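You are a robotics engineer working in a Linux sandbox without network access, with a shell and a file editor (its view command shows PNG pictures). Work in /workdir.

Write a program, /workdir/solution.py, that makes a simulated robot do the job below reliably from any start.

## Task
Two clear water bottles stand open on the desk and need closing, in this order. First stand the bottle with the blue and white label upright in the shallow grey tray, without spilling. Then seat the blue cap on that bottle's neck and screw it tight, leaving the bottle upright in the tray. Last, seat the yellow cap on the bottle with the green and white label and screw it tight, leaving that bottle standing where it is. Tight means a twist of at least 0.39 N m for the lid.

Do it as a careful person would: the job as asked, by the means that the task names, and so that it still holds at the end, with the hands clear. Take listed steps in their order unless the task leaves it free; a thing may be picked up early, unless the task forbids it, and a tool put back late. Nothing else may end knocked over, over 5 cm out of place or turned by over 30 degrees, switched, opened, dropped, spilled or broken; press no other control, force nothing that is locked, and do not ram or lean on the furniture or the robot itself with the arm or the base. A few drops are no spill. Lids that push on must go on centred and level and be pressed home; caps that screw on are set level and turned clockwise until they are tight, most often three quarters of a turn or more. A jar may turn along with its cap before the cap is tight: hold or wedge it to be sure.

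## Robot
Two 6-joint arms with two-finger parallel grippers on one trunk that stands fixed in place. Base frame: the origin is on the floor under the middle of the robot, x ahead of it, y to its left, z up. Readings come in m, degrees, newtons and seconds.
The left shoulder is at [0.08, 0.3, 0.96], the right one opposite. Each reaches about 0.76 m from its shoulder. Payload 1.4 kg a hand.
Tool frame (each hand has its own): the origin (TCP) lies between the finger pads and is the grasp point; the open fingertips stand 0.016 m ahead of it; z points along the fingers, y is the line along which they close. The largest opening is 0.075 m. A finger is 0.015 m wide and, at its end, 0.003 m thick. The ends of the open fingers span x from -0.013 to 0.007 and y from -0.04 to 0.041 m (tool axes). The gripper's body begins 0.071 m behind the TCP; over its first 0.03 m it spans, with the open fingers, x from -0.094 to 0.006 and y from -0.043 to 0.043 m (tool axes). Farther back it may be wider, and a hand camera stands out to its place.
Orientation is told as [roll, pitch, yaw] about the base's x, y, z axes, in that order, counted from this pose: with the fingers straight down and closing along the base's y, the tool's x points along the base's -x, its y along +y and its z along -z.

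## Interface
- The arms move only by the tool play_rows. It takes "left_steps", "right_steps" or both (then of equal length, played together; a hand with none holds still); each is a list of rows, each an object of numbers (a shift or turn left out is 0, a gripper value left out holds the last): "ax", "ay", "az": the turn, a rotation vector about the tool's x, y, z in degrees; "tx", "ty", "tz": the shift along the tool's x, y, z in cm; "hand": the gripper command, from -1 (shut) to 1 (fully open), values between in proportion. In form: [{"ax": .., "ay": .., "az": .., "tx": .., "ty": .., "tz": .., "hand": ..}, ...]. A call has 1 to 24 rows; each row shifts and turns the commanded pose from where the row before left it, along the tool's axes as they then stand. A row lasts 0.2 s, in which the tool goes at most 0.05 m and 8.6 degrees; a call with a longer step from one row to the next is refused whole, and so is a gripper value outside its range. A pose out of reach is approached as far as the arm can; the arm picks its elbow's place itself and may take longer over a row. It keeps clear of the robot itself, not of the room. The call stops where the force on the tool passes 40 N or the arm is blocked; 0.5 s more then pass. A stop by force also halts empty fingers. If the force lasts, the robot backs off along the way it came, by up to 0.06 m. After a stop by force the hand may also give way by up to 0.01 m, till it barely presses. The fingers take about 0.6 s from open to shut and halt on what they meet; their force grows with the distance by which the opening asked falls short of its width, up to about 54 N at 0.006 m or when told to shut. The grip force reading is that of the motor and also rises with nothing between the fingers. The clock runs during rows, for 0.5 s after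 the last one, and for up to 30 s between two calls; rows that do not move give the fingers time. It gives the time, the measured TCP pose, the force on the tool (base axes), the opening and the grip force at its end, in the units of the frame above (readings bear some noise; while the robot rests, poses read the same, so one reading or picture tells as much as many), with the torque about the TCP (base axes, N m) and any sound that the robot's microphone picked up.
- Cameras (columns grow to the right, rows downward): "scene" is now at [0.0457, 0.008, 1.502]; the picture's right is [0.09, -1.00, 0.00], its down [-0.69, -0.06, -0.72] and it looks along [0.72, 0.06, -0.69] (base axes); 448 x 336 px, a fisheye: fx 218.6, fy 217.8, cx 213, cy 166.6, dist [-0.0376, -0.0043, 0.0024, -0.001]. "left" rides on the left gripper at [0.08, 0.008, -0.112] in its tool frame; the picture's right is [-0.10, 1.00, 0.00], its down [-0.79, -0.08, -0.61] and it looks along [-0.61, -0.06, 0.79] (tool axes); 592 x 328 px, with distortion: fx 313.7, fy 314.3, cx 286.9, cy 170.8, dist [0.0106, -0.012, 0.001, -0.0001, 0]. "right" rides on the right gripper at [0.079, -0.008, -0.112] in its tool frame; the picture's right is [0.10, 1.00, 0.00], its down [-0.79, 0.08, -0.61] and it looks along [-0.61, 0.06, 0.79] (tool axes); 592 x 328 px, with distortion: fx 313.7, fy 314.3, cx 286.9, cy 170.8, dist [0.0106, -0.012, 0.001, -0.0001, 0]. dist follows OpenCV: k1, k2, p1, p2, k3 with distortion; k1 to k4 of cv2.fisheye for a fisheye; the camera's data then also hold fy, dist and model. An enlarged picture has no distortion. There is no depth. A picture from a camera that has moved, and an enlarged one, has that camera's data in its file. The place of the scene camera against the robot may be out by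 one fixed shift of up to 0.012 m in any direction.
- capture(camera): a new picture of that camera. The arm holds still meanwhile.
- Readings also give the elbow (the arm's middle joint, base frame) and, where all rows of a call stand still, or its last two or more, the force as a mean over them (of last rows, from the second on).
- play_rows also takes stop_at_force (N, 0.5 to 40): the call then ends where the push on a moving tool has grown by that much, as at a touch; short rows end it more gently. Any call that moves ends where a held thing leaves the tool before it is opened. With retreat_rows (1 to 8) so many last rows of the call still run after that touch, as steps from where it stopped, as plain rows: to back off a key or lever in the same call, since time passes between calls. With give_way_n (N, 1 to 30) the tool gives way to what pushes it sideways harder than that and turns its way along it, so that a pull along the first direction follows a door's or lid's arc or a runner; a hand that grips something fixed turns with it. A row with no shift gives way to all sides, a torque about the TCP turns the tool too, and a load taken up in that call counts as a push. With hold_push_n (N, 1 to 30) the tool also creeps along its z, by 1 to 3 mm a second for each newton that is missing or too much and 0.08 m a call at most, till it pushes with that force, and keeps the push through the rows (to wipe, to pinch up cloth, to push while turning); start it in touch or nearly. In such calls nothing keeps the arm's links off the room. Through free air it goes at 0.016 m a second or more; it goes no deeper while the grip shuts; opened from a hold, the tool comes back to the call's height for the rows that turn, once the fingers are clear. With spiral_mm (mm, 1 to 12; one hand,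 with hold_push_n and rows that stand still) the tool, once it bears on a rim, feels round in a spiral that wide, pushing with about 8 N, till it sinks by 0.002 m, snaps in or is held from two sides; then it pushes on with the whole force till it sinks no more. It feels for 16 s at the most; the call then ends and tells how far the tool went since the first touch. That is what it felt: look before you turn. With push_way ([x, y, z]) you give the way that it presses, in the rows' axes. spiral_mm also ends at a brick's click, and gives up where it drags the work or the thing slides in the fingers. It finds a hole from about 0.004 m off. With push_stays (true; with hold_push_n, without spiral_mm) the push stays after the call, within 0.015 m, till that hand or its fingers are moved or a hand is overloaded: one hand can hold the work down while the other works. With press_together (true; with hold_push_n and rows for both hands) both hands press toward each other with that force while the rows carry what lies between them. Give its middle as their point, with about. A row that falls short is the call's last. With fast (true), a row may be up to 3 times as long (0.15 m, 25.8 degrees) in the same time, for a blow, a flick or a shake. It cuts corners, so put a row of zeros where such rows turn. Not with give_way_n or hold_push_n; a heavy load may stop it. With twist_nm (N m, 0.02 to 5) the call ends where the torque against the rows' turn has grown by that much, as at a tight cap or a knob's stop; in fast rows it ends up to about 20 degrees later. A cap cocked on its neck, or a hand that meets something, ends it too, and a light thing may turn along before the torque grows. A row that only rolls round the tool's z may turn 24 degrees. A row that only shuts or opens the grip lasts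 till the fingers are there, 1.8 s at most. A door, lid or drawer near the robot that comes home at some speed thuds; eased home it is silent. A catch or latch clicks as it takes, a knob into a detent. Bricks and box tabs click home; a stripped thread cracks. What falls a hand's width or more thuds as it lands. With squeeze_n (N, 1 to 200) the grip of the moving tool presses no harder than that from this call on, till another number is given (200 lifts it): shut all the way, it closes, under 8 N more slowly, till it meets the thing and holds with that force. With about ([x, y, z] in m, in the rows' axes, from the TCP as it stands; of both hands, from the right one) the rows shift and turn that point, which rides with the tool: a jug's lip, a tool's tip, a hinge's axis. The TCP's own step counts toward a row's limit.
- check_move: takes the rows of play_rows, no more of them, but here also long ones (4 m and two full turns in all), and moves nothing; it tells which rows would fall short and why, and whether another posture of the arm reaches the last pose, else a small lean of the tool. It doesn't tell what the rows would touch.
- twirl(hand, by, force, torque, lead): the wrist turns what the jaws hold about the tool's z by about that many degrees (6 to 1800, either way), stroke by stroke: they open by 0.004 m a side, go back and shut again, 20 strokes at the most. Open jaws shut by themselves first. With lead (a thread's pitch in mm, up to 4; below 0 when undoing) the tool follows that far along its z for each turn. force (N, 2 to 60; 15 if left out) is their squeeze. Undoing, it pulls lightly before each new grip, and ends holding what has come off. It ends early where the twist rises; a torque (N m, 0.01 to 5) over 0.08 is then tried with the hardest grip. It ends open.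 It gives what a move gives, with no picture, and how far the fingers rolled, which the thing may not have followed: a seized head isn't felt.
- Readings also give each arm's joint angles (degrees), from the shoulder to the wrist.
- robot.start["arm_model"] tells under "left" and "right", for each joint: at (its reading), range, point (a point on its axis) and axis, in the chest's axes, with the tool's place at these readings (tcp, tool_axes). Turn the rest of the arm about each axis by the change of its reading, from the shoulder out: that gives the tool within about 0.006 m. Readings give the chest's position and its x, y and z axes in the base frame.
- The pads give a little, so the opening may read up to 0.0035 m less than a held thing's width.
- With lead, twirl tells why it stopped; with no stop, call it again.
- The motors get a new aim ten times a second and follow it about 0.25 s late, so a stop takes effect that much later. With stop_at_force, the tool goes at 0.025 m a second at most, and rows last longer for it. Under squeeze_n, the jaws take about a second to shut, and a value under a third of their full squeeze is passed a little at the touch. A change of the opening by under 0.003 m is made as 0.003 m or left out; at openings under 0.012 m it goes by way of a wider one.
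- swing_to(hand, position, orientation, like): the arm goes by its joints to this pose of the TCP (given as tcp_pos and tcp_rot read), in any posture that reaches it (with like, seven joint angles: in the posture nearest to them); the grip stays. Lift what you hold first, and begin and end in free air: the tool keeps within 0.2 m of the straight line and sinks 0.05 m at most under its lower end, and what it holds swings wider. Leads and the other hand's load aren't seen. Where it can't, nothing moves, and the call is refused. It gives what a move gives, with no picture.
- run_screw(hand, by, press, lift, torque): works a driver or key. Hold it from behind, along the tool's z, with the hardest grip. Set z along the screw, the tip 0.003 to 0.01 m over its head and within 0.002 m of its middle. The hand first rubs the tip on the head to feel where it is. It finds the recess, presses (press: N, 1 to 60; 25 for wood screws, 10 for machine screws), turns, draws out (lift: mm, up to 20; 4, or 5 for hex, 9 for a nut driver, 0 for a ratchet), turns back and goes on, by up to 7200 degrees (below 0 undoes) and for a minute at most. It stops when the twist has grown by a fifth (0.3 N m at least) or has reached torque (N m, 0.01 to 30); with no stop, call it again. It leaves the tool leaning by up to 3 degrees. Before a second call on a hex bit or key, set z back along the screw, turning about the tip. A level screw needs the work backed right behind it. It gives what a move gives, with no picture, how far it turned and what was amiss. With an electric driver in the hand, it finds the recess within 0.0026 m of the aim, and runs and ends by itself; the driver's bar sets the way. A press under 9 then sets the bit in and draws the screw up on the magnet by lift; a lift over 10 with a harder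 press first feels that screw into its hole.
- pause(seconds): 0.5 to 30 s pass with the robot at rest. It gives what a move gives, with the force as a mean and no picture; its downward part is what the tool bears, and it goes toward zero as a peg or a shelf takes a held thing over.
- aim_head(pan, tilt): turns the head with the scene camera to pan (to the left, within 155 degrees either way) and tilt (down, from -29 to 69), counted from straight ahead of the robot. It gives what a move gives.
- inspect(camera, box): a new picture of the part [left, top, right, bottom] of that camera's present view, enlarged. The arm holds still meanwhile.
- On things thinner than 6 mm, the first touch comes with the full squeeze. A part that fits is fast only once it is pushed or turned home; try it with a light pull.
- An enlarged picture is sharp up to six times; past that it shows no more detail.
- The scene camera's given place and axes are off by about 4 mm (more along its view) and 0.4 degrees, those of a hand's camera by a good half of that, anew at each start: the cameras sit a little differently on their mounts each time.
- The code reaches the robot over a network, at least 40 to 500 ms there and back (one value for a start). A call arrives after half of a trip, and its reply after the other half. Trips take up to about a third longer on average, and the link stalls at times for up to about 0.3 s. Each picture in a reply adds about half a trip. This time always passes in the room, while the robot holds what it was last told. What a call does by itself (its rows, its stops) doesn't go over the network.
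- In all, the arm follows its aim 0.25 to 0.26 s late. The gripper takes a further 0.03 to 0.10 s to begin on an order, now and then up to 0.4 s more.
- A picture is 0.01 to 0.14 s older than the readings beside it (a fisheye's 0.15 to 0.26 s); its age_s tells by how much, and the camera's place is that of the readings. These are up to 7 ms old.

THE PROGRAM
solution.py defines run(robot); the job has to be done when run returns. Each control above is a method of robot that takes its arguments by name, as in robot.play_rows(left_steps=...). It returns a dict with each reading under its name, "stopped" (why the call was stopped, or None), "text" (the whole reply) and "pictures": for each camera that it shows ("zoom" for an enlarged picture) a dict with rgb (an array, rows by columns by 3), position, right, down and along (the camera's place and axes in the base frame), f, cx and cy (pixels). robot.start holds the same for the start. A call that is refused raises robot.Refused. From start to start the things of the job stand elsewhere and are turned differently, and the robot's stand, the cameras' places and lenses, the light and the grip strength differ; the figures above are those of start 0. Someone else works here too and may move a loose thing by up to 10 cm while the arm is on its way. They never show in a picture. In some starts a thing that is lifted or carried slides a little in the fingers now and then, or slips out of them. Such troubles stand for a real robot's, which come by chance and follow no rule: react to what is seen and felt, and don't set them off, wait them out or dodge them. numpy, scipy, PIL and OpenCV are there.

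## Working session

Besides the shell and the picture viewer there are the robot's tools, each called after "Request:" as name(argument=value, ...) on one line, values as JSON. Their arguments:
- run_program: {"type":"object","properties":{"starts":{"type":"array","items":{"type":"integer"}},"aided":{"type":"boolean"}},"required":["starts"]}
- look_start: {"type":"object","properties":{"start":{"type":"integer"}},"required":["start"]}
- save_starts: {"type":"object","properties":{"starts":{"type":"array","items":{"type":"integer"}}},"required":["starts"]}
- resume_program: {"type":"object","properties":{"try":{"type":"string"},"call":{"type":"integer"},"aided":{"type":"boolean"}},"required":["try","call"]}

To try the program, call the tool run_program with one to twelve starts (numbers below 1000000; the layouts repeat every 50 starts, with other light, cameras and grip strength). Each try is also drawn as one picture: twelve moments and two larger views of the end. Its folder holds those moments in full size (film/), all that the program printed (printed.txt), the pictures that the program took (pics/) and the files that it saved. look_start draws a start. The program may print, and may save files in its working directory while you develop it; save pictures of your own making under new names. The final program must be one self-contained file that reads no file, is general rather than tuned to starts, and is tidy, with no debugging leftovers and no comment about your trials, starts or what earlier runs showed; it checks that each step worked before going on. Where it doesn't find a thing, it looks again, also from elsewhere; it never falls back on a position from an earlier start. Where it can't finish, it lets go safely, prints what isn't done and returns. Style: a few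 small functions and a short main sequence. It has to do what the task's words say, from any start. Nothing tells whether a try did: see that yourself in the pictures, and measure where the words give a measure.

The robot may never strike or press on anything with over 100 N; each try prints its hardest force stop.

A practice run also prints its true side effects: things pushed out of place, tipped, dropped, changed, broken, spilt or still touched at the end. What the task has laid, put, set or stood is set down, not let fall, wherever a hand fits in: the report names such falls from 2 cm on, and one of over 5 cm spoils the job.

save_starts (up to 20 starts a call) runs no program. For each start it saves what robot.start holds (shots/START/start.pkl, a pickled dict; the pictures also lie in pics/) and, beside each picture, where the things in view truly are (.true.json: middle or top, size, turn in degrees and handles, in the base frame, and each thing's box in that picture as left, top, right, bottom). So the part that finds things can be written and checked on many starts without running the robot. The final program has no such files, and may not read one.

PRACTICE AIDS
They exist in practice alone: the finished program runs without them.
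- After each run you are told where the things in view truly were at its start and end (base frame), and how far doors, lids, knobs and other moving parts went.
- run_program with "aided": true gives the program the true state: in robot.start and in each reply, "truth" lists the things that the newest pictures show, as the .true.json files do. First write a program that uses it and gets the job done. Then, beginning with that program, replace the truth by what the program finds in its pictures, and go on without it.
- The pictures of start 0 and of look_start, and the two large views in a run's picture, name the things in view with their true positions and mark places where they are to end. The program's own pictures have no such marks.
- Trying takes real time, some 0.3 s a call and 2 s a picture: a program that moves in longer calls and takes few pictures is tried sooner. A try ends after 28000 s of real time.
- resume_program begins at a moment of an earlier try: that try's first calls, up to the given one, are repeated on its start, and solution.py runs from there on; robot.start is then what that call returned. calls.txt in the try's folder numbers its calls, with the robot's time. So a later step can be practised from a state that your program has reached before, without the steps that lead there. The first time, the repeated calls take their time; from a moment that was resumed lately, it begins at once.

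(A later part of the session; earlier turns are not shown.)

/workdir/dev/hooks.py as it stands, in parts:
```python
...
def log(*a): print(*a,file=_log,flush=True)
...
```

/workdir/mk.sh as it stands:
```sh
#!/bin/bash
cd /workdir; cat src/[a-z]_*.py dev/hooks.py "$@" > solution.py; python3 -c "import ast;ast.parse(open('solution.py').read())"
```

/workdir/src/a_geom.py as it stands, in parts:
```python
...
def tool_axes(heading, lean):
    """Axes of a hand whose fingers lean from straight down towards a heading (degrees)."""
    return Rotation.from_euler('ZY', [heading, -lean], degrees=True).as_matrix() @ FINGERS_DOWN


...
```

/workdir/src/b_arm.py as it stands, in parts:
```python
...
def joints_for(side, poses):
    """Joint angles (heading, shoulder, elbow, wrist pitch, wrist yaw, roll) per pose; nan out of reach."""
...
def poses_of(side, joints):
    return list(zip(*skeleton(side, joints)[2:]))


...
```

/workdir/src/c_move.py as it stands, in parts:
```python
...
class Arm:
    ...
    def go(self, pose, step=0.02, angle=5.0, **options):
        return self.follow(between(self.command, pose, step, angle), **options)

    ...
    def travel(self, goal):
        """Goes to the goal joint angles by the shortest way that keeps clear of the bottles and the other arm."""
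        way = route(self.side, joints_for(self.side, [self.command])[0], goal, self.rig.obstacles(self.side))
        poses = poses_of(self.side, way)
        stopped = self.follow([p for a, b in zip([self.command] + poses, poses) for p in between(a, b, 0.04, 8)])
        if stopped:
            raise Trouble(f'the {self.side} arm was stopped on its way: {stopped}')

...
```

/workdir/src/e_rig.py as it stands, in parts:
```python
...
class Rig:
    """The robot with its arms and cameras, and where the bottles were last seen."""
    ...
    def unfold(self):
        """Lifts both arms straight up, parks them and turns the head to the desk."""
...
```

```bash
cd /workdir && cat > dev/s4.py <<'E'
@wrap
def run(robot):
    g=Rig(robot); g.unfold()
    for side,P in (('left',(np.array([.5,.25,1.05]),tool_axes(0,35))),('right',(np.array([.62,-.3,.9]),tool_axes(0,75))),('right',(np.array([.42,-.3,.85]),tool_axes(0,35)))):
        a=g.arms[side]; J=joints_for(side,[P])[0]; a.travel(J); lag={}
        for s in (1,-1,1,-1):
            a.go(poses_of(side,J-s*np.array([2,2,-2,3,3,3]))[0],.02); a.go(poses_of(side,J)[0],.008); lag.setdefault(s,[]).append((J-a.joints)*[1,1,-1,1,1,1])
        up,dn=np.mean(lag[1],0),np.mean(lag[-1],0)
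        log(side,J.round(0),'fric',((up-dn)/2).round(2),'sag',((up+dn)/2*[1,1,-1,1,1,1]).round(2),'rep',np.abs(np.r_[np.diff(lag[1],axis=0),np.diff(lag[-1],axis=0)]).max(0).round(2))
    # creep out of the dead band
    out=[]
    for k in range(1,9):
        a.go(poses_of(side,J+k*.3*np.array([1,1,-1,1,1,1]))[0],.02); out.append(((a.joints-J)*[1,1,-1,1,1,1]).round(2))
    log(np.array(out).T)
E
./mk.sh dev/s4.py
```

```text
(no output)
```

Request:
run_program(starts=[1,7,12])

```text
start 1: the program ran to its end; ended at 72 s after 43 calls; force stops 0; side effects: none; picture: runs/015_start1/film.png
truly, at the start (base frame, m): water bottle middle [0.494, -0.066, 0.866], turned 19.0 degrees; grey battery tray top [0.43, -0.16, 0.763], turned 0.0 degrees; water bottle middle [0.398, 0.071, 0.866], turned 153.0 degrees; lid middle [0.53, -0.24, 0.766], turned -90.0 degrees; grey battery tray middle [0.43, -0.16, 0.766], turned 0.0 degrees; lid middle [0.53, 0.23, 0.766], turned -90.0 degrees; soldering iron middle [0.711, -0.205, 0.799], turned -90.0 degrees; green practice board middle [0.645, -0.085, 0.774], turned -90.0 degrees; steel board holder middle [0.645, -0.085, 0.767], turned -90.0 degrees; soldering iron rest middle [0.71, -0.19, 0.783], turned -90.0 degrees; transistor bag middle [0.657, 0.5, 0.765]; test button middle [0.676, 0.088, 0.78], slid to -0.0 (shut 0.0, open 0.002); yellow battery tester middle [0.695, 0.105, 0.774], turned -94.0 degrees; experiment board middle [0.75, 0.31, 0.78], turned -87.0 degrees; top desk drawer middle [0.535, -0.569, 0.618], slid to 0.0 (shut 0.0, open 0.36); kitchen scale tare button middle [0.674, -0.575, 0.779], slid to -0.0 (shut 0.0, open 0.002)
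truly, at the end (base frame, m): water bottle middle [0.494, -0.066, 0.866], turned 19.0 degrees; grey battery tray top [0.43, -0.16, 0.763], turned 0.0 degrees; water bottle middle [0.398, 0.071, 0.866], turned 153.0 degrees; lid middle [0.53, -0.24, 0.766], turned -90.0 degrees; grey battery tray middle [0.43, -0.16, 0.766], turned 0.0 degrees; lid middle [0.53, 0.23, 0.766], turned -90.0 degrees; soldering iron middle [0.711, -0.205, 0.799], turned -90.0 degrees; green practice board middle [0.645, -0.085, 0.774], turned -90.0 degrees; steel board holder middle [0.645, -0.085, 0.767], turned -90.0 degrees; soldering iron rest middle [0.71, -0.19, 0.783], turned -90.0 degrees; yellow battery tester middle [0.695, 0.105, 0.774], turned -94.0 degrees; experiment board middle [0.75, 0.31, 0.78], turned -87.0 degrees; top desk drawer middle [0.535, -0.569, 0.618], slid to 0.0 (shut 0.0, open 0.36); kitchen scale tare button middle [0.674, -0.575, 0.779], slid to -0.0 (shut 0.0, open 0.002); transistor bag middle [0.657, 0.5, 0.765]; soldering iron lead middle [0.823, -0.334, 0.766]
truly, parts that move: test button slides from 0 (shut) to 2 (open) mm: -0 at the start, -0 to -0 on the way, -0 at the end; top desk drawer slides from 0 (shut) to 360 (open) mm: 0 at the start, 0 to 0 on the way, 0 at the end; kitchen scale tare button slides from 0 (shut) to 2 (open) mm: -0 at the start, -0 to -0 on the way, -0 at the end

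start 7: the program ran to its end; ended at 67 s after 43 calls; force stops 0; side effects: none; picture: runs/015_start7/film.png
truly, at the start (base frame, m): water bottle middle [0.505, 0.068, 0.866], turned 39.0 degrees; grey battery tray top [0.43, -0.11, 0.763], turned 0.0 degrees; water bottle middle [0.457, 0.325, 0.866], turned -19.0 degrees; lid middle [0.53, -0.19, 0.766], turned -90.0 degrees; grey battery tray middle [0.43, -0.11, 0.766], turned 0.0 degrees; lid middle [0.53, 0.28, 0.766], turned -90.0 degrees; soldering iron middle [0.711, -0.155, 0.799], turned -90.0 degrees; empty white reel middle [0.585, -0.595, 0.772], turned -70.0 degrees; soldering iron rest middle [0.71, -0.14, 0.783], turned -90.0 degrees; top desk drawer middle [0.535, -0.519, 0.618], slid to 0.0 (shut 0.0, open 0.36); green practice board middle [0.645, -0.035, 0.774], turned -90.0 degrees; steel board holder middle [0.645, -0.035, 0.767], turned -90.0 degrees; test button middle [0.676, 0.138, 0.78], slid to -0.0 (shut 0.0, open 0.002); kitchen scale middle [0.76, -0.47, 0.769], turned -90.0 degrees; yellow battery tester middle [0.695, 0.155, 0.774], turned -94.0 degrees; soldering iron lead middle [0.823, -0.284, 0.766]
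truly, at the end (base frame, m): water bottle middle [0.505, 0.068, 0.866], turned 39.0 degrees; grey battery tray top [0.43, -0.11, 0.763], turned 0.0 degrees; water bottle middle [0.457, 0.325, 0.866], turned -19.0 degrees; lid middle [0.53, -0.19, 0.766], turned -90.0 degrees; grey battery tray middle [0.43, -0.11, 0.766], turned 0.0 degrees; lid middle [0.53, 0.28, 0.766], turned -90.0 degrees; soldering iron middle [0.711, -0.155, 0.799], turned -90.0 degrees; soldering iron rest middle [0.71, -0.14, 0.783], turned -90.0 degrees; test button middle [0.676, 0.138, 0.78], slid to -0.0 (shut 0.0, open 0.002); green practice board middle [0.645, -0.035, 0.774], turned -90.0 degrees; steel board holder middle [0.645, -0.035, 0.767], turned -90.0 degrees; yellow battery tester middle [0.695, 0.155, 0.774], turned -94.0 degrees; top desk drawer middle [0.535, -0.519, 0.618], slid to 0.0 (shut 0.0, open 0.36); kitchen scale tare button middle [0.674, -0.525, 0.779], slid to -0.0 (shut 0.0, open 0.002); empty white reel middle [0.585, -0.595, 0.772], turned -70.0 degrees; yellow propeller middle [0.8, 0.27, 0.806], turned to -0.0 degrees (shut 0.0, open 360.0)
truly, parts that move: top desk drawer slides from 0 (shut) to 360 (open) mm: 0 at the start, 0 to 0 on the way, 0 at the end; test button slides from 0 (shut) to 2 (open) mm: -0 at the start, -0 to -0 on the way, -0 at the end; kitchen scale tare button slides from 0 (shut) to 2 (open) mm: -0 at the start, -0 to -0 on the way, -0 at the end; yellow propeller turns from 0 (shut) to 360 (open) degrees: -0 at the start, -0 to -0 on the way, -0 at the end

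start 12: the program ran to its end; ended at 65 s after 43 calls; force stops 0; side effects: none; picture: runs/015_start12/film.png
truly, at the start (base frame, m): water bottle middle [0.53, 0.104, 0.866], turned 22.0 degrees; grey battery tray top [0.43, -0.16, 0.763], turned 0.0 degrees; water bottle middle [0.41, 0.178, 0.866], turned 123.0 degrees; lid middle [0.53, -0.24, 0.766], turned -90.0 degrees; lid middle [0.53, 0.23, 0.766], turned -90.0 degrees; grey battery tray middle [0.43, -0.16, 0.766], turned 0.0 degrees; yellow bell button middle [0.702, 0.273, 0.779], slid to -0.0 (shut 0.0, open 0.002); soldering iron middle [0.711, -0.205, 0.799], turned -90.0 degrees; green practice board middle [0.645, -0.085, 0.774], turned -90.0 degrees; transistor bag middle [0.657, 0.5, 0.765]; steel board holder middle [0.645, -0.085, 0.767], turned -90.0 degrees; soldering iron rest middle [0.71, -0.19, 0.783], turned -90.0 degrees; test button middle [0.676, 0.088, 0.78], slid to -0.0 (shut 0.0, open 0.002); experiment board middle [0.75, 0.31, 0.78], turned -87.0 degrees; yellow battery tester middle [0.695, 0.105, 0.774], turned -94.0 degrees; top desk drawer middle [0.535, -0.569, 0.618], slid to 0.0 (shut 0.0, open 0.36)
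truly, at the end (base frame, m): water bottle middle [0.53, 0.104, 0.866], turned 22.0 degrees; grey battery tray top [0.43, -0.16, 0.763], turned 0.0 degrees; water bottle middle [0.41, 0.178, 0.866], turned 123.0 degrees; lid middle [0.53, -0.24, 0.766], turned -90.0 degrees; grey battery tray middle [0.43, -0.16, 0.766], turned 0.0 degrees; lid middle [0.53, 0.23, 0.766], turned -90.0 degrees; soldering iron middle [0.711, -0.205, 0.799], turned -90.0 degrees; green practice board middle [0.645, -0.085, 0.774], turned -90.0 degrees; steel board holder middle [0.645, -0.085, 0.767], turned -90.0 degrees; soldering iron rest middle [0.71, -0.19, 0.783], turned -90.0 degrees; yellow bell button middle [0.702, 0.273, 0.779], slid to -0.0 (shut 0.0, open 0.002); test button middle [0.676, 0.088, 0.78], slid to -0.0 (shut 0.0, open 0.002); yellow battery tester middle [0.695, 0.105, 0.774], turned -94.0 degrees; experiment board middle [0.75, 0.31, 0.78], turned -87.0 degrees; top desk drawer middle [0.535, -0.569, 0.618], slid to 0.0 (shut 0.0, open 0.36); yellow propeller middle [0.8, 0.22, 0.806], turned to -0.0 degrees (shut 0.0, open 360.0)
truly, parts that move: yellow bell button slides from 0 (shut) to 2 (open) mm: -0 at the start, -0 to -0 on the way, -0 at the end; test button slides from 0 (shut) to 2 (open) mm: -0 at the start, -0 to -0 on the way, -0 at the end; top desk drawer slides from 0 (shut) to 360 (open) mm: 0 at the start, 0 to 0 on the way, 0 at the end; yellow propeller turns from 0 (shut) to 360 (open) degrees: -0 at the start, -0 to -0 on the way, -0 at the end
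```

```bash
cd /workdir && for d in runs/015*; do cat $d/log.txt; done
```

```text
left [-8. 17. 74. 55.  4. -6.] fric [0.17 0.78 0.45 0.57 0.39 0.28] sag [-0.02 -0.15 -0.12  0.19  0.14  0.07] rep [0.08 0.17 0.28 0.25 0.19 0.32]
right [  0.  32. 117. -44.   0.   0.] fric [0.18 0.76 0.42 0.48 0.32 0.37] sag [ 0.08  0.02 -0.29  0.2  -0.08  0.03] rep [0.12 0.12 0.28 0.26 0.03 0.06]
right [  0.   7. 133.   5.   0.   0.] fric [0.15 0.58 0.47 0.34 0.26 0.31] sag [-0.16  0.04 -0.22  0.08  0.18 -0.15] rep [0.15 0.41 0.27 0.58 0.37 0.04]
[[ 0.47  0.57  0.71  0.84  1.29  1.68  2.    2.16]
 [ 0.65  0.67  0.67  0.7   0.9   1.3   1.63  1.98]
 [ 0.11  0.08  0.15  0.63  1.14  1.34  1.42  1.75]
 [-0.05  0.2   0.67  1.12  1.39  1.58  1.62  1.76]
 [ 0.16  0.41  0.79  1.07  1.36  1.4   1.54  2.31]
 [ 0.63  0.72  0.76  0.78  1.4   1.82  1.93  2.15]]
end clock 71.7 calls 43
left [-8. 17. 74. 55.  4. -6.] fric [0.2  0.69 0.43 0.46 0.36 0.4 ] sag [-0.01 -0.03 -0.09  0.01  0.12 -0.01] rep [0.09 0.33 0.58 0.37 0.23 0.16]
right [  0.  32. 117. -44.   0.   0.] fric [0.23 0.74 0.4  0.51 0.32 0.21] sag [-0.05  0.05 -0.32  0.22  0.18  0.01] rep [0.19 0.07 0.09 0.17 0.48 0.08]
right [  0.   7. 133.   5.   0.   0.] fric [0.23 0.59 0.42 0.41 0.23 0.25] sag [-0.09 -0.02 -0.16 -0.04  0.2  -0.22] rep [0.11 0.08 0.2  0.31 0.22 0.18]
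[[ 0.39  0.57  0.9   1.05  1.34  1.57  1.88  2.16]
 [ 0.59  0.66  0.61  0.72  0.87  1.18  1.43  1.81]
 [ 0.14  0.17  0.16  0.51  1.08  1.28  1.35  1.75]
 [ 0.25  0.41  0.63  0.77  1.57  1.65  1.73  1.92]
 [-0.09  0.33  0.43  0.86  1.24  1.47  2.26  2.25]
 [ 0.57  0.55  0.99  0.96  1.45  1.56  1.75  2.23]]
end clock 64.7 calls 43
left [-8. 17. 74. 55.  4. -6.] fric [0.1  0.79 0.56 0.61 0.34 0.25] sag [ 0.05  0.03 -0.26  0.02 -0.14  0.03] rep [0.2  0.28 0.32 0.45 0.11 0.17]
right [  0.  32. 117. -44.   0.   0.] fric [0.12 0.65 0.51 0.67 0.44 0.35] sag [ 0.   -0.11 -0.29  0.11  0.16  0.27] rep [0.16 0.14 0.14 0.42 0.15 0.07]
right [  0.   7. 133.   5.   0.   0.] fric [0.24 0.42 0.4  0.45 0.42 0.3 ] sag [-0.02 -0.06 -0.17  0.01  0.07  0.01] rep [0.15 0.43 0.58 0.35 0.54 0.2 ]
[[ 0.22  0.43  0.67  1.07  1.36  1.63  2.02  2.23]
 [ 0.24  0.24  0.62  0.89  1.05  1.26  1.72  1.91]
 [-0.23 -0.23  0.24  0.54  0.63  0.93  1.37  1.64]
 [-0.07  0.02  0.41  0.63  0.65  1.02  1.49  1.82]
 [ 0.38  0.61  0.71  0.85  1.1   1.29  1.4   1.92]
 [ 0.18  0.28  0.72  0.97  1.04  1.52  1.69  2.29]]
end clock 66.9 calls 43
```

```bash
cd /workdir; cat mk.sh; wc -l src/*.py dev/*.py; cat src/a_geom.py src/b_arm.py
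```

```text
#!/bin/bash
cd /workdir; cat src/[a-z]_*.py dev/hooks.py "$@" > solution.py; python3 -c "import ast;ast.parse(open('solution.py').read())"
   73 src/a_geom.py
   91 src/b_arm.py
  126 src/c_move.py
  138 src/d_see.py
   69 src/e_rig.py
   26 src/f_find.py
   47 src/g_bottle.py
   52 dev/base.py
   15 dev/camx.py
   18 dev/chk_cam.py
   31 dev/e1.py
   16 dev/e2.py
   16 dev/e3.py
   18 dev/e4.py
   14 dev/e5.py
   16 dev/e6.py
   35 dev/hooks.py
   40 dev/kin.py
   10 dev/layouts.py
   10 dev/mont.py
    7 dev/s1.py
   27 dev/s2.py
   14 dev/s3.py
   14 dev/s4.py
   14 dev/show.py
   54 dev/survey.py
    8 dev/t1.py
   11 dev/t2.py
   13 dev/t3.py
   76 dev/util.py
   25 dev/v0.py
   10 dev/v1.py
    6 dev/v10.py
    6 dev/v11.py
   17 dev/v12.py
   46 dev/v2.py
   18 dev/v3.py
   22 dev/v4.py
   11 dev/v5.py
   26 dev/v6.py
   12 dev/v7.py
   15 dev/v8.py
   25 dev/v9.py
 1338 total
"""Stands the blue bottle in the tray, then screws the caps onto the blue and the green bottle.

One hand steadies a bottle while the other, leaning outwards for reach, turns the cap about the
neck in short strokes. The scene camera finds the things; the hand cameras guide the last stretch.
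"""
from functools import partial

import cv2
import numpy as np
from scipy.ndimage import map_coordinates
from scipy.spatial.transform import Rotation

UP = np.array([0.0, 0.0, 1.0])
FINGERS_DOWN = np.diag([-1.0, 1.0, -1.0])

# Sizes of the things (m); heights on a bottle count from its foot.
DESK = 0.76
BOTTLE_R, BOTTLE_H = 0.032, 0.213
LABEL_Z, LABEL_H = 0.0895, 0.0475
RING_Z, RING_H, RING_R, RING_TOP_R = 0.2015, 0.0037, 0.015, 0.0137
CAP_R, CAP_EDGE, CAP_H = 0.0152, 0.0008, 0.0124
TRAY_L, TRAY_W, TRAY_H, TRAY_FLOOR = 0.15, 0.08, 0.012, 0.003
CAP_OF = {'blue': 'blue', 'green': 'yellow'}  # by the colour of the label


class Trouble(Exception):
    """A step did not work out."""


# ---------------------------------------------------------------- geometry

def turn(vector):
    return Rotation.from_rotvec(vector).as_matrix()


def turn_of(matrix):
    return Rotation.from_matrix(matrix).as_rotvec()


def unit(v):
    return v / np.linalg.norm(v, axis=-1, keepdims=True)


def tool_axes(heading, lean):
    """Axes of a hand whose fingers lean from straight down towards a heading (degrees)."""
    return Rotation.from_euler('ZY', [heading, -lean], degrees=True).as_matrix() @ FINGERS_DOWN


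def level(heading):
    return np.array([np.cos(np.radians(heading)), np.sin(np.radians(heading)), 0.0])


def between(a, b, step=0.02, angle=5.0):
    """Poses along the straight way from pose a to pose b, without a."""
    spin = turn_of(b[1] @ a[1].T)
    n = int(max(np.linalg.norm(b[0] - a[0]) / step, np.degrees(np.linalg.norm(spin)) / angle)) + 1
    return [(a[0] + (b[0] - a[0]) * k / n, turn(spin * k / n) @ a[1]) for k in range(1, n + 1)]


def swung(pose, centre, degrees):
    """The pose turned about the upright line through centre."""
    spin = turn(np.radians(degrees) * UP)
    return centre + spin @ (pose[0] - centre), spin @ pose[1]


def shifted(pose, shift):
    return pose[0] + shift, pose[1]



def righting(up):
    """The turn that makes a direction point straight up."""
    return turn(np.cross(up, UP))

# ---------------------------------------------------------------- arm model

BASE = {'left': np.array([0.06, 0.3, 0.96]), 'right': np.array([0.06, -0.3, 0.96])}
OTHER = {'left': 'right', 'right': 'left'}
SHOULDER, UPPER, FORE, FORE_BEND, WRIST, HAND, CRANK = 0.02, 0.264, 0.2523, 13.76, 0.0737, 0.167, 0.043
LOWEST = np.array([-100.0, -80.0, FORE_BEND, -88.0, -88.0, -118.0])
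HIGHEST = np.array([100.0, 118.0, 165.0, 88.0, 88.0, 118.0])
# Balls (x, y, z, radius in the tool frame) that cover the open hand and its camera.
HAND_BALLS = np.array(
    [(-0.043, 0, z, 0.036) for z in (-0.167, -0.135, -0.105)]
    + [(x, y, -0.074, 0.021) for x in (-0.076, -0.044, -0.012) for y in (-0.067, -0.022, 0.022, 0.067)]
    + [(x, s * y, z, r) for s in (-1, 1) for x, y, z, r in (
        (-0.05, 0.054, -0.044, 0.02), (-0.018, 0.054, -0.042, 0.018), (-0.015, 0.044, -0.018, 0.013),
        (-0.002, 0.04, 0.006, 0.008))]
    + [(-0.088, 0, -0.115, 0.024), (0.012, 0, -0.12, 0.012), (0.045, 0, -0.12, 0.012), (0.087, 0, -0.12, 0.022)])


def joints_for(side, poses):
    """Joint angles (heading, shoulder, elbow, wrist pitch, wrist yaw, roll) per pose; nan out of reach."""
    p, axes = np.array([a for a, _ in poses]), np.array([a for _, a in poses])
    wrist = p - HAND * axes[:, :, 2] - CRANK * axes[:, :, 0] - BASE[side]
    heading = np.arctan2(wrist[:, 1], wrist[:, 0])
    local = turn(-heading[:, None] * UP) @ axes
    pitch = np.arctan2(local[:, 0, 2], local[:, 2, 2]) % (2 * np.pi)
    yaw = np.arcsin(np.clip(local[:, 1, 2], -1, 1))
    rest = Rotation.from_euler('YX', np.c_[pitch, -yaw]).inv().as_matrix() @ local
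    out = np.hypot(wrist[:, 0], wrist[:, 1]) - SHOULDER - WRIST * np.sin(pitch)
    high = wrist[:, 2] - WRIST * np.cos(pitch)
    cosine = (out ** 2 + high ** 2 - UPPER ** 2 - FORE ** 2) / (2 * UPPER * FORE)
    bend = np.arccos(np.where(np.abs(cosine) <= 1, cosine, np.nan))
    shoulder = np.arctan2(out, high) - np.arctan2(FORE * np.sin(bend), UPPER + FORE * np.cos(bend))
    elbow = bend + np.radians(FORE_BEND)
    roll = np.arctan2(rest[:, 1, 0], rest[:, 0, 0])
    return np.degrees(np.c_[heading, shoulder, elbow, pitch - shoulder - elbow, yaw, roll])


def skeleton(side, joints):
    """Per row of joint angles: the points from shoulder to hand root, the wrist motor, and the tool's pose."""
    heading, shoulder, elbow, pitch, yaw, roll = np.radians(np.atleast_2d(joints)).T
    out = np.c_[np.cos(heading), np.sin(heading), 0 * heading]

    def link(angle):
        return np.sin(angle)[:, None] * out + np.cos(angle)[:, None] * UP

    total = shoulder + elbow + pitch
    links = [BASE[side] + SHOULDER * out, UPPER * link(shoulder),
             FORE * link(shoulder + elbow - np.radians(FORE_BEND)), WRIST * link(total)]
    points = np.cumsum(links, axis=0)
    axes = Rotation.from_euler('ZYX', np.c_[heading, total, -yaw]).as_matrix() @ turn(roll[:, None] * UP)
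    motor = points[3] + 0.06 * link(total - np.pi / 2)
    return points, motor, points[3] + HAND * axes[:, :, 2] + CRANK * axes[:, :, 0], axes


def poses_of(side, joints):
    return list(zip(*skeleton(side, joints)[2:]))


def arm_balls(side, joints):
    """Balls (x, y, z, radius) that cover the arm, per row of joint angles."""
    points, motor, p, axes = skeleton(side, joints)
    links = [points[i] + t * (points[i + 1] - points[i]) for i in (0, 1) for t in (0.2, 0.4, 0.6, 0.8, 1)]
    hand = p[:, None] + HAND_BALLS[:, :3] @ axes.transpose(0, 2, 1)
    centres = np.concatenate([np.stack(links + [motor], axis=1), hand], axis=1)
    radii = np.r_[np.full(len(links) + 1, 0.045), HAND_BALLS[:, 3]]
    return np.dstack([centres, np.broadcast_to(radii, centres.shape[:2])])


def bottle_balls(foot):
    shape = [(z, 0.034) for z in np.arange(0.02, 0.15, 0.025)] + [(0.175, 0.024), (0.2, 0.02)]
    return np.array([[*(foot + z * UP), r] for z, r in shape])


def gap(balls, obstacles):
    """Least distance between each row's balls and the obstacle balls."""
    d = np.linalg.norm(balls[:, :, None, :3] - obstacles[:, :3], axis=-1)
    return (d - balls[:, :, None, 3] - obstacles[:, 3]).min(axis=(1, 2))


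def slack(joints):
    """Degrees left to the nearest joint limit, per row."""
    return np.nan_to_num(np.minimum(joints - LOWEST, HIGHEST - joints).min(axis=1), nan=-99)


def room(side, joints, obstacles):
    """Clearance of the arm per row of joint angles; -1 where it is out of reach or too near the desk."""
    balls = arm_balls(side, np.nan_to_num(joints))
    bulky = balls[:, balls[0, :, 3] > 0.015]
    above_desk = (bulky[:, :, 2] - bulky[:, :, 3]).min(axis=1) > DESK + 0.015
    return np.where((slack(joints) > 2) & above_desk, gap(balls, obstacles), -1)
```

```bash
cd /workdir; cat src/c_move.py src/d_see.py
```

```text
# ---------------------------------------------------------------- moving

PARK = np.array([12.0, -25.0, 110.0, 55.0, 0.0, 0.0])  # for the left arm; the right one mirrors it
SAFE_GAP = 0.025


class Arm:
    """One arm: its commanded pose, its readings and its ways of moving."""

    def __init__(self, rig, side):
        self.rig, self.side = rig, side
        self.command = self.pose

    def read(self, name):
        return self.rig.reply[f'{self.side}_{name}']

    @property
    def pose(self):
        axes = Rotation.from_euler('xyz', self.read('tcp_rot'), degrees=True).as_matrix() @ FINGERS_DOWN
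        return np.array(self.read('tcp_pos')), axes

    @property
    def joints(self):
        return joints_for(self.side, [self.pose])[0]

    def balls(self):
        return arm_balls(self.side, self.joints)[0]

    def send(self, rows, **options):
        self.rig.reply = self.rig.robot.play_rows(**{f'{self.side}_steps': rows}, **options)
        return self.rig.reply['stopped']

    def follow(self, poses, **options):
        """Moves through the poses; gives the reason if the move was stopped."""
        for first in range(0, len(poses), 24):
            part = poses[first:first + 24]
            rows = []
            for (p0, axes0), (p1, axes1) in zip([self.command] + part, part):
                step = np.r_[100 * (p1 - p0) @ axes0, np.degrees(turn_of(axes0.T @ axes1))]
                rows.append(dict(zip(('tx', 'ty', 'tz', 'ax', 'ay', 'az'), step.tolist())))
            stopped = self.send(rows, **options)
            if stopped and 'measured' in stopped:
                self.command = self.pose
            elif stopped:
                dense = [p for a, b in zip([self.command] + part, part) for p in between(a, b, 0.0005, 0.3)]
                self.command = min(dense, key=lambda p: np.linalg.norm(p[0] - self.pose[0]))
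            if stopped:
                return stopped
            self.command = part[-1]
        return None

    def go(self, pose, step=0.02, angle=5.0, **options):
        return self.follow(between(self.command, pose, step, angle), **options)

    def shift(self, shift, step=0.02, **options):
        return self.go(shifted(self.command, shift), step, **options)

    def grip(self, opening, **options):
        """Sets the fingers to an opening (m) and gives the width they reach."""
        self.send([{'hand': float(np.clip(opening / 0.0375 - 1, -1, 1))}], **options)
        return self.read('gripper_width')

    def correct(self, pose, most=1.0):
        """Adds to the command what the soft joints leave out of a pose; in height, no more than `most`."""
        (p, axes), (aim, aim_axes) = self.pose, self.command
        miss = np.clip(pose[0] - p, [-1, -1, -most], [1, 1, most])
        log('    correct', mm(pose[0] - p), np.degrees(turn_of(pose[1] @ axes.T)).round(1), 'lag', mm(aim - p))
        stopped = self.go((aim + miss, pose[1] @ axes.T @ aim_axes), 0.01)
        if stopped or np.linalg.norm(self.command[0] - self.pose[0]) > 0.06:
            raise Trouble(f'the {self.side} hand met something')

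    def settle(self, pose, tolerance=0.001, most=1.0, tries=6):
        """Brings the readings onto a pose nearby."""
        for _ in range(tries):
            miss, twist = pose[0] - self.pose[0], turn_of(pose[1] @ self.pose[1].T)
            if np.linalg.norm(miss) < tolerance and np.linalg.norm(twist) < 15 * tolerance:
                return
            self.correct(pose, most)

    def travel(self, goal):
        """Goes to the goal joint angles by the shortest way that keeps clear of the bottles and the other arm."""
        way = route(self.side, joints_for(self.side, [self.command])[0], goal, self.rig.obstacles(self.side))
        poses = poses_of(self.side, way)
        stopped = self.follow([p for a, b in zip([self.command] + poses, poses) for p in between(a, b, 0.04, 8)])
        if stopped:
            raise Trouble(f'the {self.side} arm was stopped on its way: {stopped}')

    def park(self):
        self.travel(PARK * [1 if self.side == 'left' else -1, 1, 1, 1, 1, 1])


def joint_line(corners):
    rows = [np.linspace(a, b, int(np.max(np.abs(b - a) * [1.5, 1.5, 1.2, 1, 1, 1]) / 4.5) + 2)[1:]
            for a, b in zip(corners, corners[1:])]
    return np.vstack(rows)


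def route(side, start, goal, obstacles):
    """Joint angles from start to goal: directly, or by lifting the arm at either end."""
    ends = room(side, np.array([start, goal]), obstacles)
    lifts = [np.array([0, -a, b, 0, 0, 0]) for a, b in ((0, 0), (15, 0), (30, 0), (20, 20), (40, 20), (0, -20))]
    best = None
    for first in lifts:
        for last in lifts:
            way = joint_line([start, start + first, goal + last, goal])
            wanted = np.minimum(SAFE_GAP, np.minimum(ends[0] + np.abs(way - start).max(axis=1) * 0.001,
                                                     ends[1] + np.abs(way - goal).max(axis=1) * 0.001))
            lack = max(0.0, (wanted - room(side, way, obstacles)).max())
            cost = len(way) + 5000 * lack
            if best is None or cost < best[0]:
                best = cost, lack, way
    if best[1] > 0.015:
        raise Trouble(f'the {side} arm has no clear way')
    return best[2]


def bearing(side, point):
    return np.degrees(np.arctan2(*(point - BASE[side])[1::-1]))


def merit(side, poses, obstacles):
    """How good a run of poses is: its clearance up to a comfortable one, less for nearness to joint limits."""
    joints = joints_for(side, poses)
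    return min(room(side, joints, obstacles).min(), 0.04) - 0.001 * max(0.0, 12 - slack(joints).min())



# ---------------------------------------------------------------- seeing

COARSE, FINE = (0.003, 0.0015, 0.0008), (0.002, 0.001, 0.0004)


def camera_pose(picture):
    axes = np.array([picture[k] for k in ('right', 'down', 'along')], float).T
    return np.array(picture['position'], float), Rotation.from_matrix(axes).as_matrix()


class View:
    """An undistorted picture with its camera, as maps of how blue, yellow, green, white or dark grey it is."""

    def __init__(self, picture):
        self.position, self.axes = camera_pose(picture)
        self.f, self.centre = picture['f'], np.array([picture['cx'], picture['cy']])
        r, g, b = cv2.split(cv2.GaussianBlur(picture['rgb'].astype(np.float32), (0, 0), 0.7))
        total = r + g + b + 80
        self.maps = {'blue': 5 * np.maximum(b - r, 0) / total,
                     'yellow': 5.5 * np.maximum(np.minimum(r, g) - b, 0) / total,
                     'green': 10 * np.maximum(g - np.maximum(r, b), 0) / total,
                     'white': 1.5 * np.log(np.minimum(np.minimum(r, g), b) + 30),
                     'grey': 8 * (b - r) / total - np.log(r + 30)}

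    def pixels(self, points):
        p = (points - self.position) @ self.axes
        return self.centre + self.f * p[..., :2] / np.maximum(p[..., 2:], 1e-3)

    def sample(self, tone, points):
        return map_coordinates(self.maps[tone], np.moveaxis(self.pixels(points), -1, 0)[::-1], order=1, cval=np.nan)

    def facing(self, places, ups):
        """For each place, axes (rows) that point towards the camera, sideways and up."""
        side = unit(np.cross(ups, self.position - places))
        return np.stack([np.cross(side, ups), side, np.broadcast_to(ups, side.shape)], axis=1)

    def match(self, shape, places, axes):
        """Per place and edge of the shape: how well the picture shows that edge there (-1 to 1)."""
        edges = [self.sample(tone, places[:, None] + a @ axes) - self.sample(tone, places[:, None] + b @ axes)
                 for tone, a, b in shape]
        return np.column_stack([np.tanh(np.nan_to_num(edge)).mean(axis=1) for edge in edges])

    def box(self, place, depth, across):
        """Half edges of a box that is so deep along the line of sight to a place, and so wide across it."""
        along = unit(place - self.position)
        side = unit(np.cross(along, UP))
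        return np.array([depth * along, across * side, across * np.cross(along, side)])


# A shape is a list of edges (tone, points just inside, points just outside), `reach` off the true edge.
# Round shapes are told in the axes that face the camera.

def arc(radius, height, first=-65, last=65, count=12):
    a = np.radians(np.linspace(first, last, count))
    return np.c_[radius * np.cos(a), radius * np.sin(a), np.full(count, height)]


def flanks(radius, low, high):
    return np.vstack([arc(radius, z, -84, 84, 2) for z in np.linspace(low, high, 4)])


def cap_shape(tone, reach):
    top, side, r = CAP_H / 2, CAP_H / 2 - 0.003, CAP_R - CAP_EDGE
    return [(tone, arc(r - reach, reach - top), arc(r + reach, -reach - top)),
            (tone, arc(r - reach, top - reach, 120, 240), arc(r + reach, top + reach, 120, 240)),
            (tone, flanks(CAP_R - reach, -side, side), flanks(CAP_R + reach, -side, side))]


def ring_shape(tone, reach):
    inward, top = min(reach, RING_H / 2), RING_H / 2
    return [(tone, arc(RING_R - inward / 2, inward - top), arc(RING_R + reach / 2, -reach - top)),
            (tone, arc(RING_TOP_R + inward / 2, top - inward), arc(RING_TOP_R - reach / 2, top + reach)),
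            (tone, flanks(RING_R - inward, -top / 2, top / 2), flanks(RING_R + reach, -top / 2, top / 2))]


def label_shape(tone, reach):
    low, high = -LABEL_H / 2, LABEL_H / 2
    return [(tone, arc(BOTTLE_R, low + reach), arc(BOTTLE_R, low - reach)),
            ('white', arc(BOTTLE_R, high - reach), arc(BOTTLE_R, high + reach)),
            ('white', flanks(BOTTLE_R - reach, 0, high - 0.003), flanks(BOTTLE_R + reach, 0, high - 0.003))]


def bottle_shape(label, reach):
    """The label, which is its middle, and the ring below the neck."""
    rise = (RING_Z - LABEL_Z) * UP
    ring = ring_shape(CAP_OF[label], reach)
    return label_shape(label, reach) + [(tone, a + rise, b + rise) for tone, a, b in (ring[0], ring[2])]


def tray_shape(towards, reach):
    """The tray's outline: the foot of the walls that face the camera, and the top of the others."""
    edges = []
    for out, along in (([1, 0, 0], [0, 1, 0]), ([0, 1, 0], [1, 0, 0])):
        half = np.array([TRAY_L, TRAY_W, 0]) / 2
        for way in np.array([out, np.negative(out)]):
            line = way * half + np.linspace(-0.8, 0.8, 12)[:, None] * half * along
            line[:, 2] = 0 if towards @ way > 0 else TRAY_H
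            edges.append(('grey', line - reach * way, line + reach * way))
    return edges


def evolve(score, size, reaches, count=120):
    """The point of the cube ±1 that scores best, by differential evolution with ever finer edges."""
    rng = np.random.default_rng(0)
    crowd = rng.uniform(-1, 1, (6000, size))
    crowd = crowd[np.argsort(-score(crowd, reaches[0]))[:count]]
    for reach, rounds in zip(reaches, (8, 15, 60)):
        scores = score(crowd, reach)
        for _ in range(rounds):
            lead = crowd[rng.choice(np.argsort(-scores)[:count // 6], count)]
            a, b = crowd[rng.integers(count, size=(2, count))]
            young = np.clip(crowd + rng.uniform(0.3, 0.9, (count, 1)) * (lead - crowd + a - b), -1, 1)
            trial = score(young, reach)
            crowd[trial > scores] = young[trial > scores]
            scores = np.maximum(trial, scores)
    return crowd[np.argmax(scores)]


def fit(view, shape, place, box, tilt, reaches):
    """Middle, axis and edge qualities of a round shape within a box round a place, tilted by up to `tilt`."""
    def poses(x):
        places = place + x[:, :3] @ box
        return places, view.facing(places, unit(UP + np.radians(tilt) * x[:, 3:] @ np.eye(3)[:2]))

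    best = poses(evolve(lambda x, reach: view.match(shape(reach), *poses(x)).mean(axis=1), 5, reaches)[None])
    return best[0][0], best[1][0, 2], view.match(shape(reaches[-1]), *best)[0]


def fit_tray(view, place, spread):
    """Middle, lengthwise direction and edge qualities of the tray near a place."""
    def poses(x):
        return place + x * [spread, spread, 0], turn(-0.6 * x[:, 2:] * UP)

    shape = partial(tray_shape, view.position - place)
    best = poses(evolve(lambda x, reach: view.match(shape(reach), *poses(x)).mean(axis=1), 3, COARSE)[None])
    return best[0][0], best[1][0, 0], view.match(shape(COARSE[-1]), *best)[0]
```

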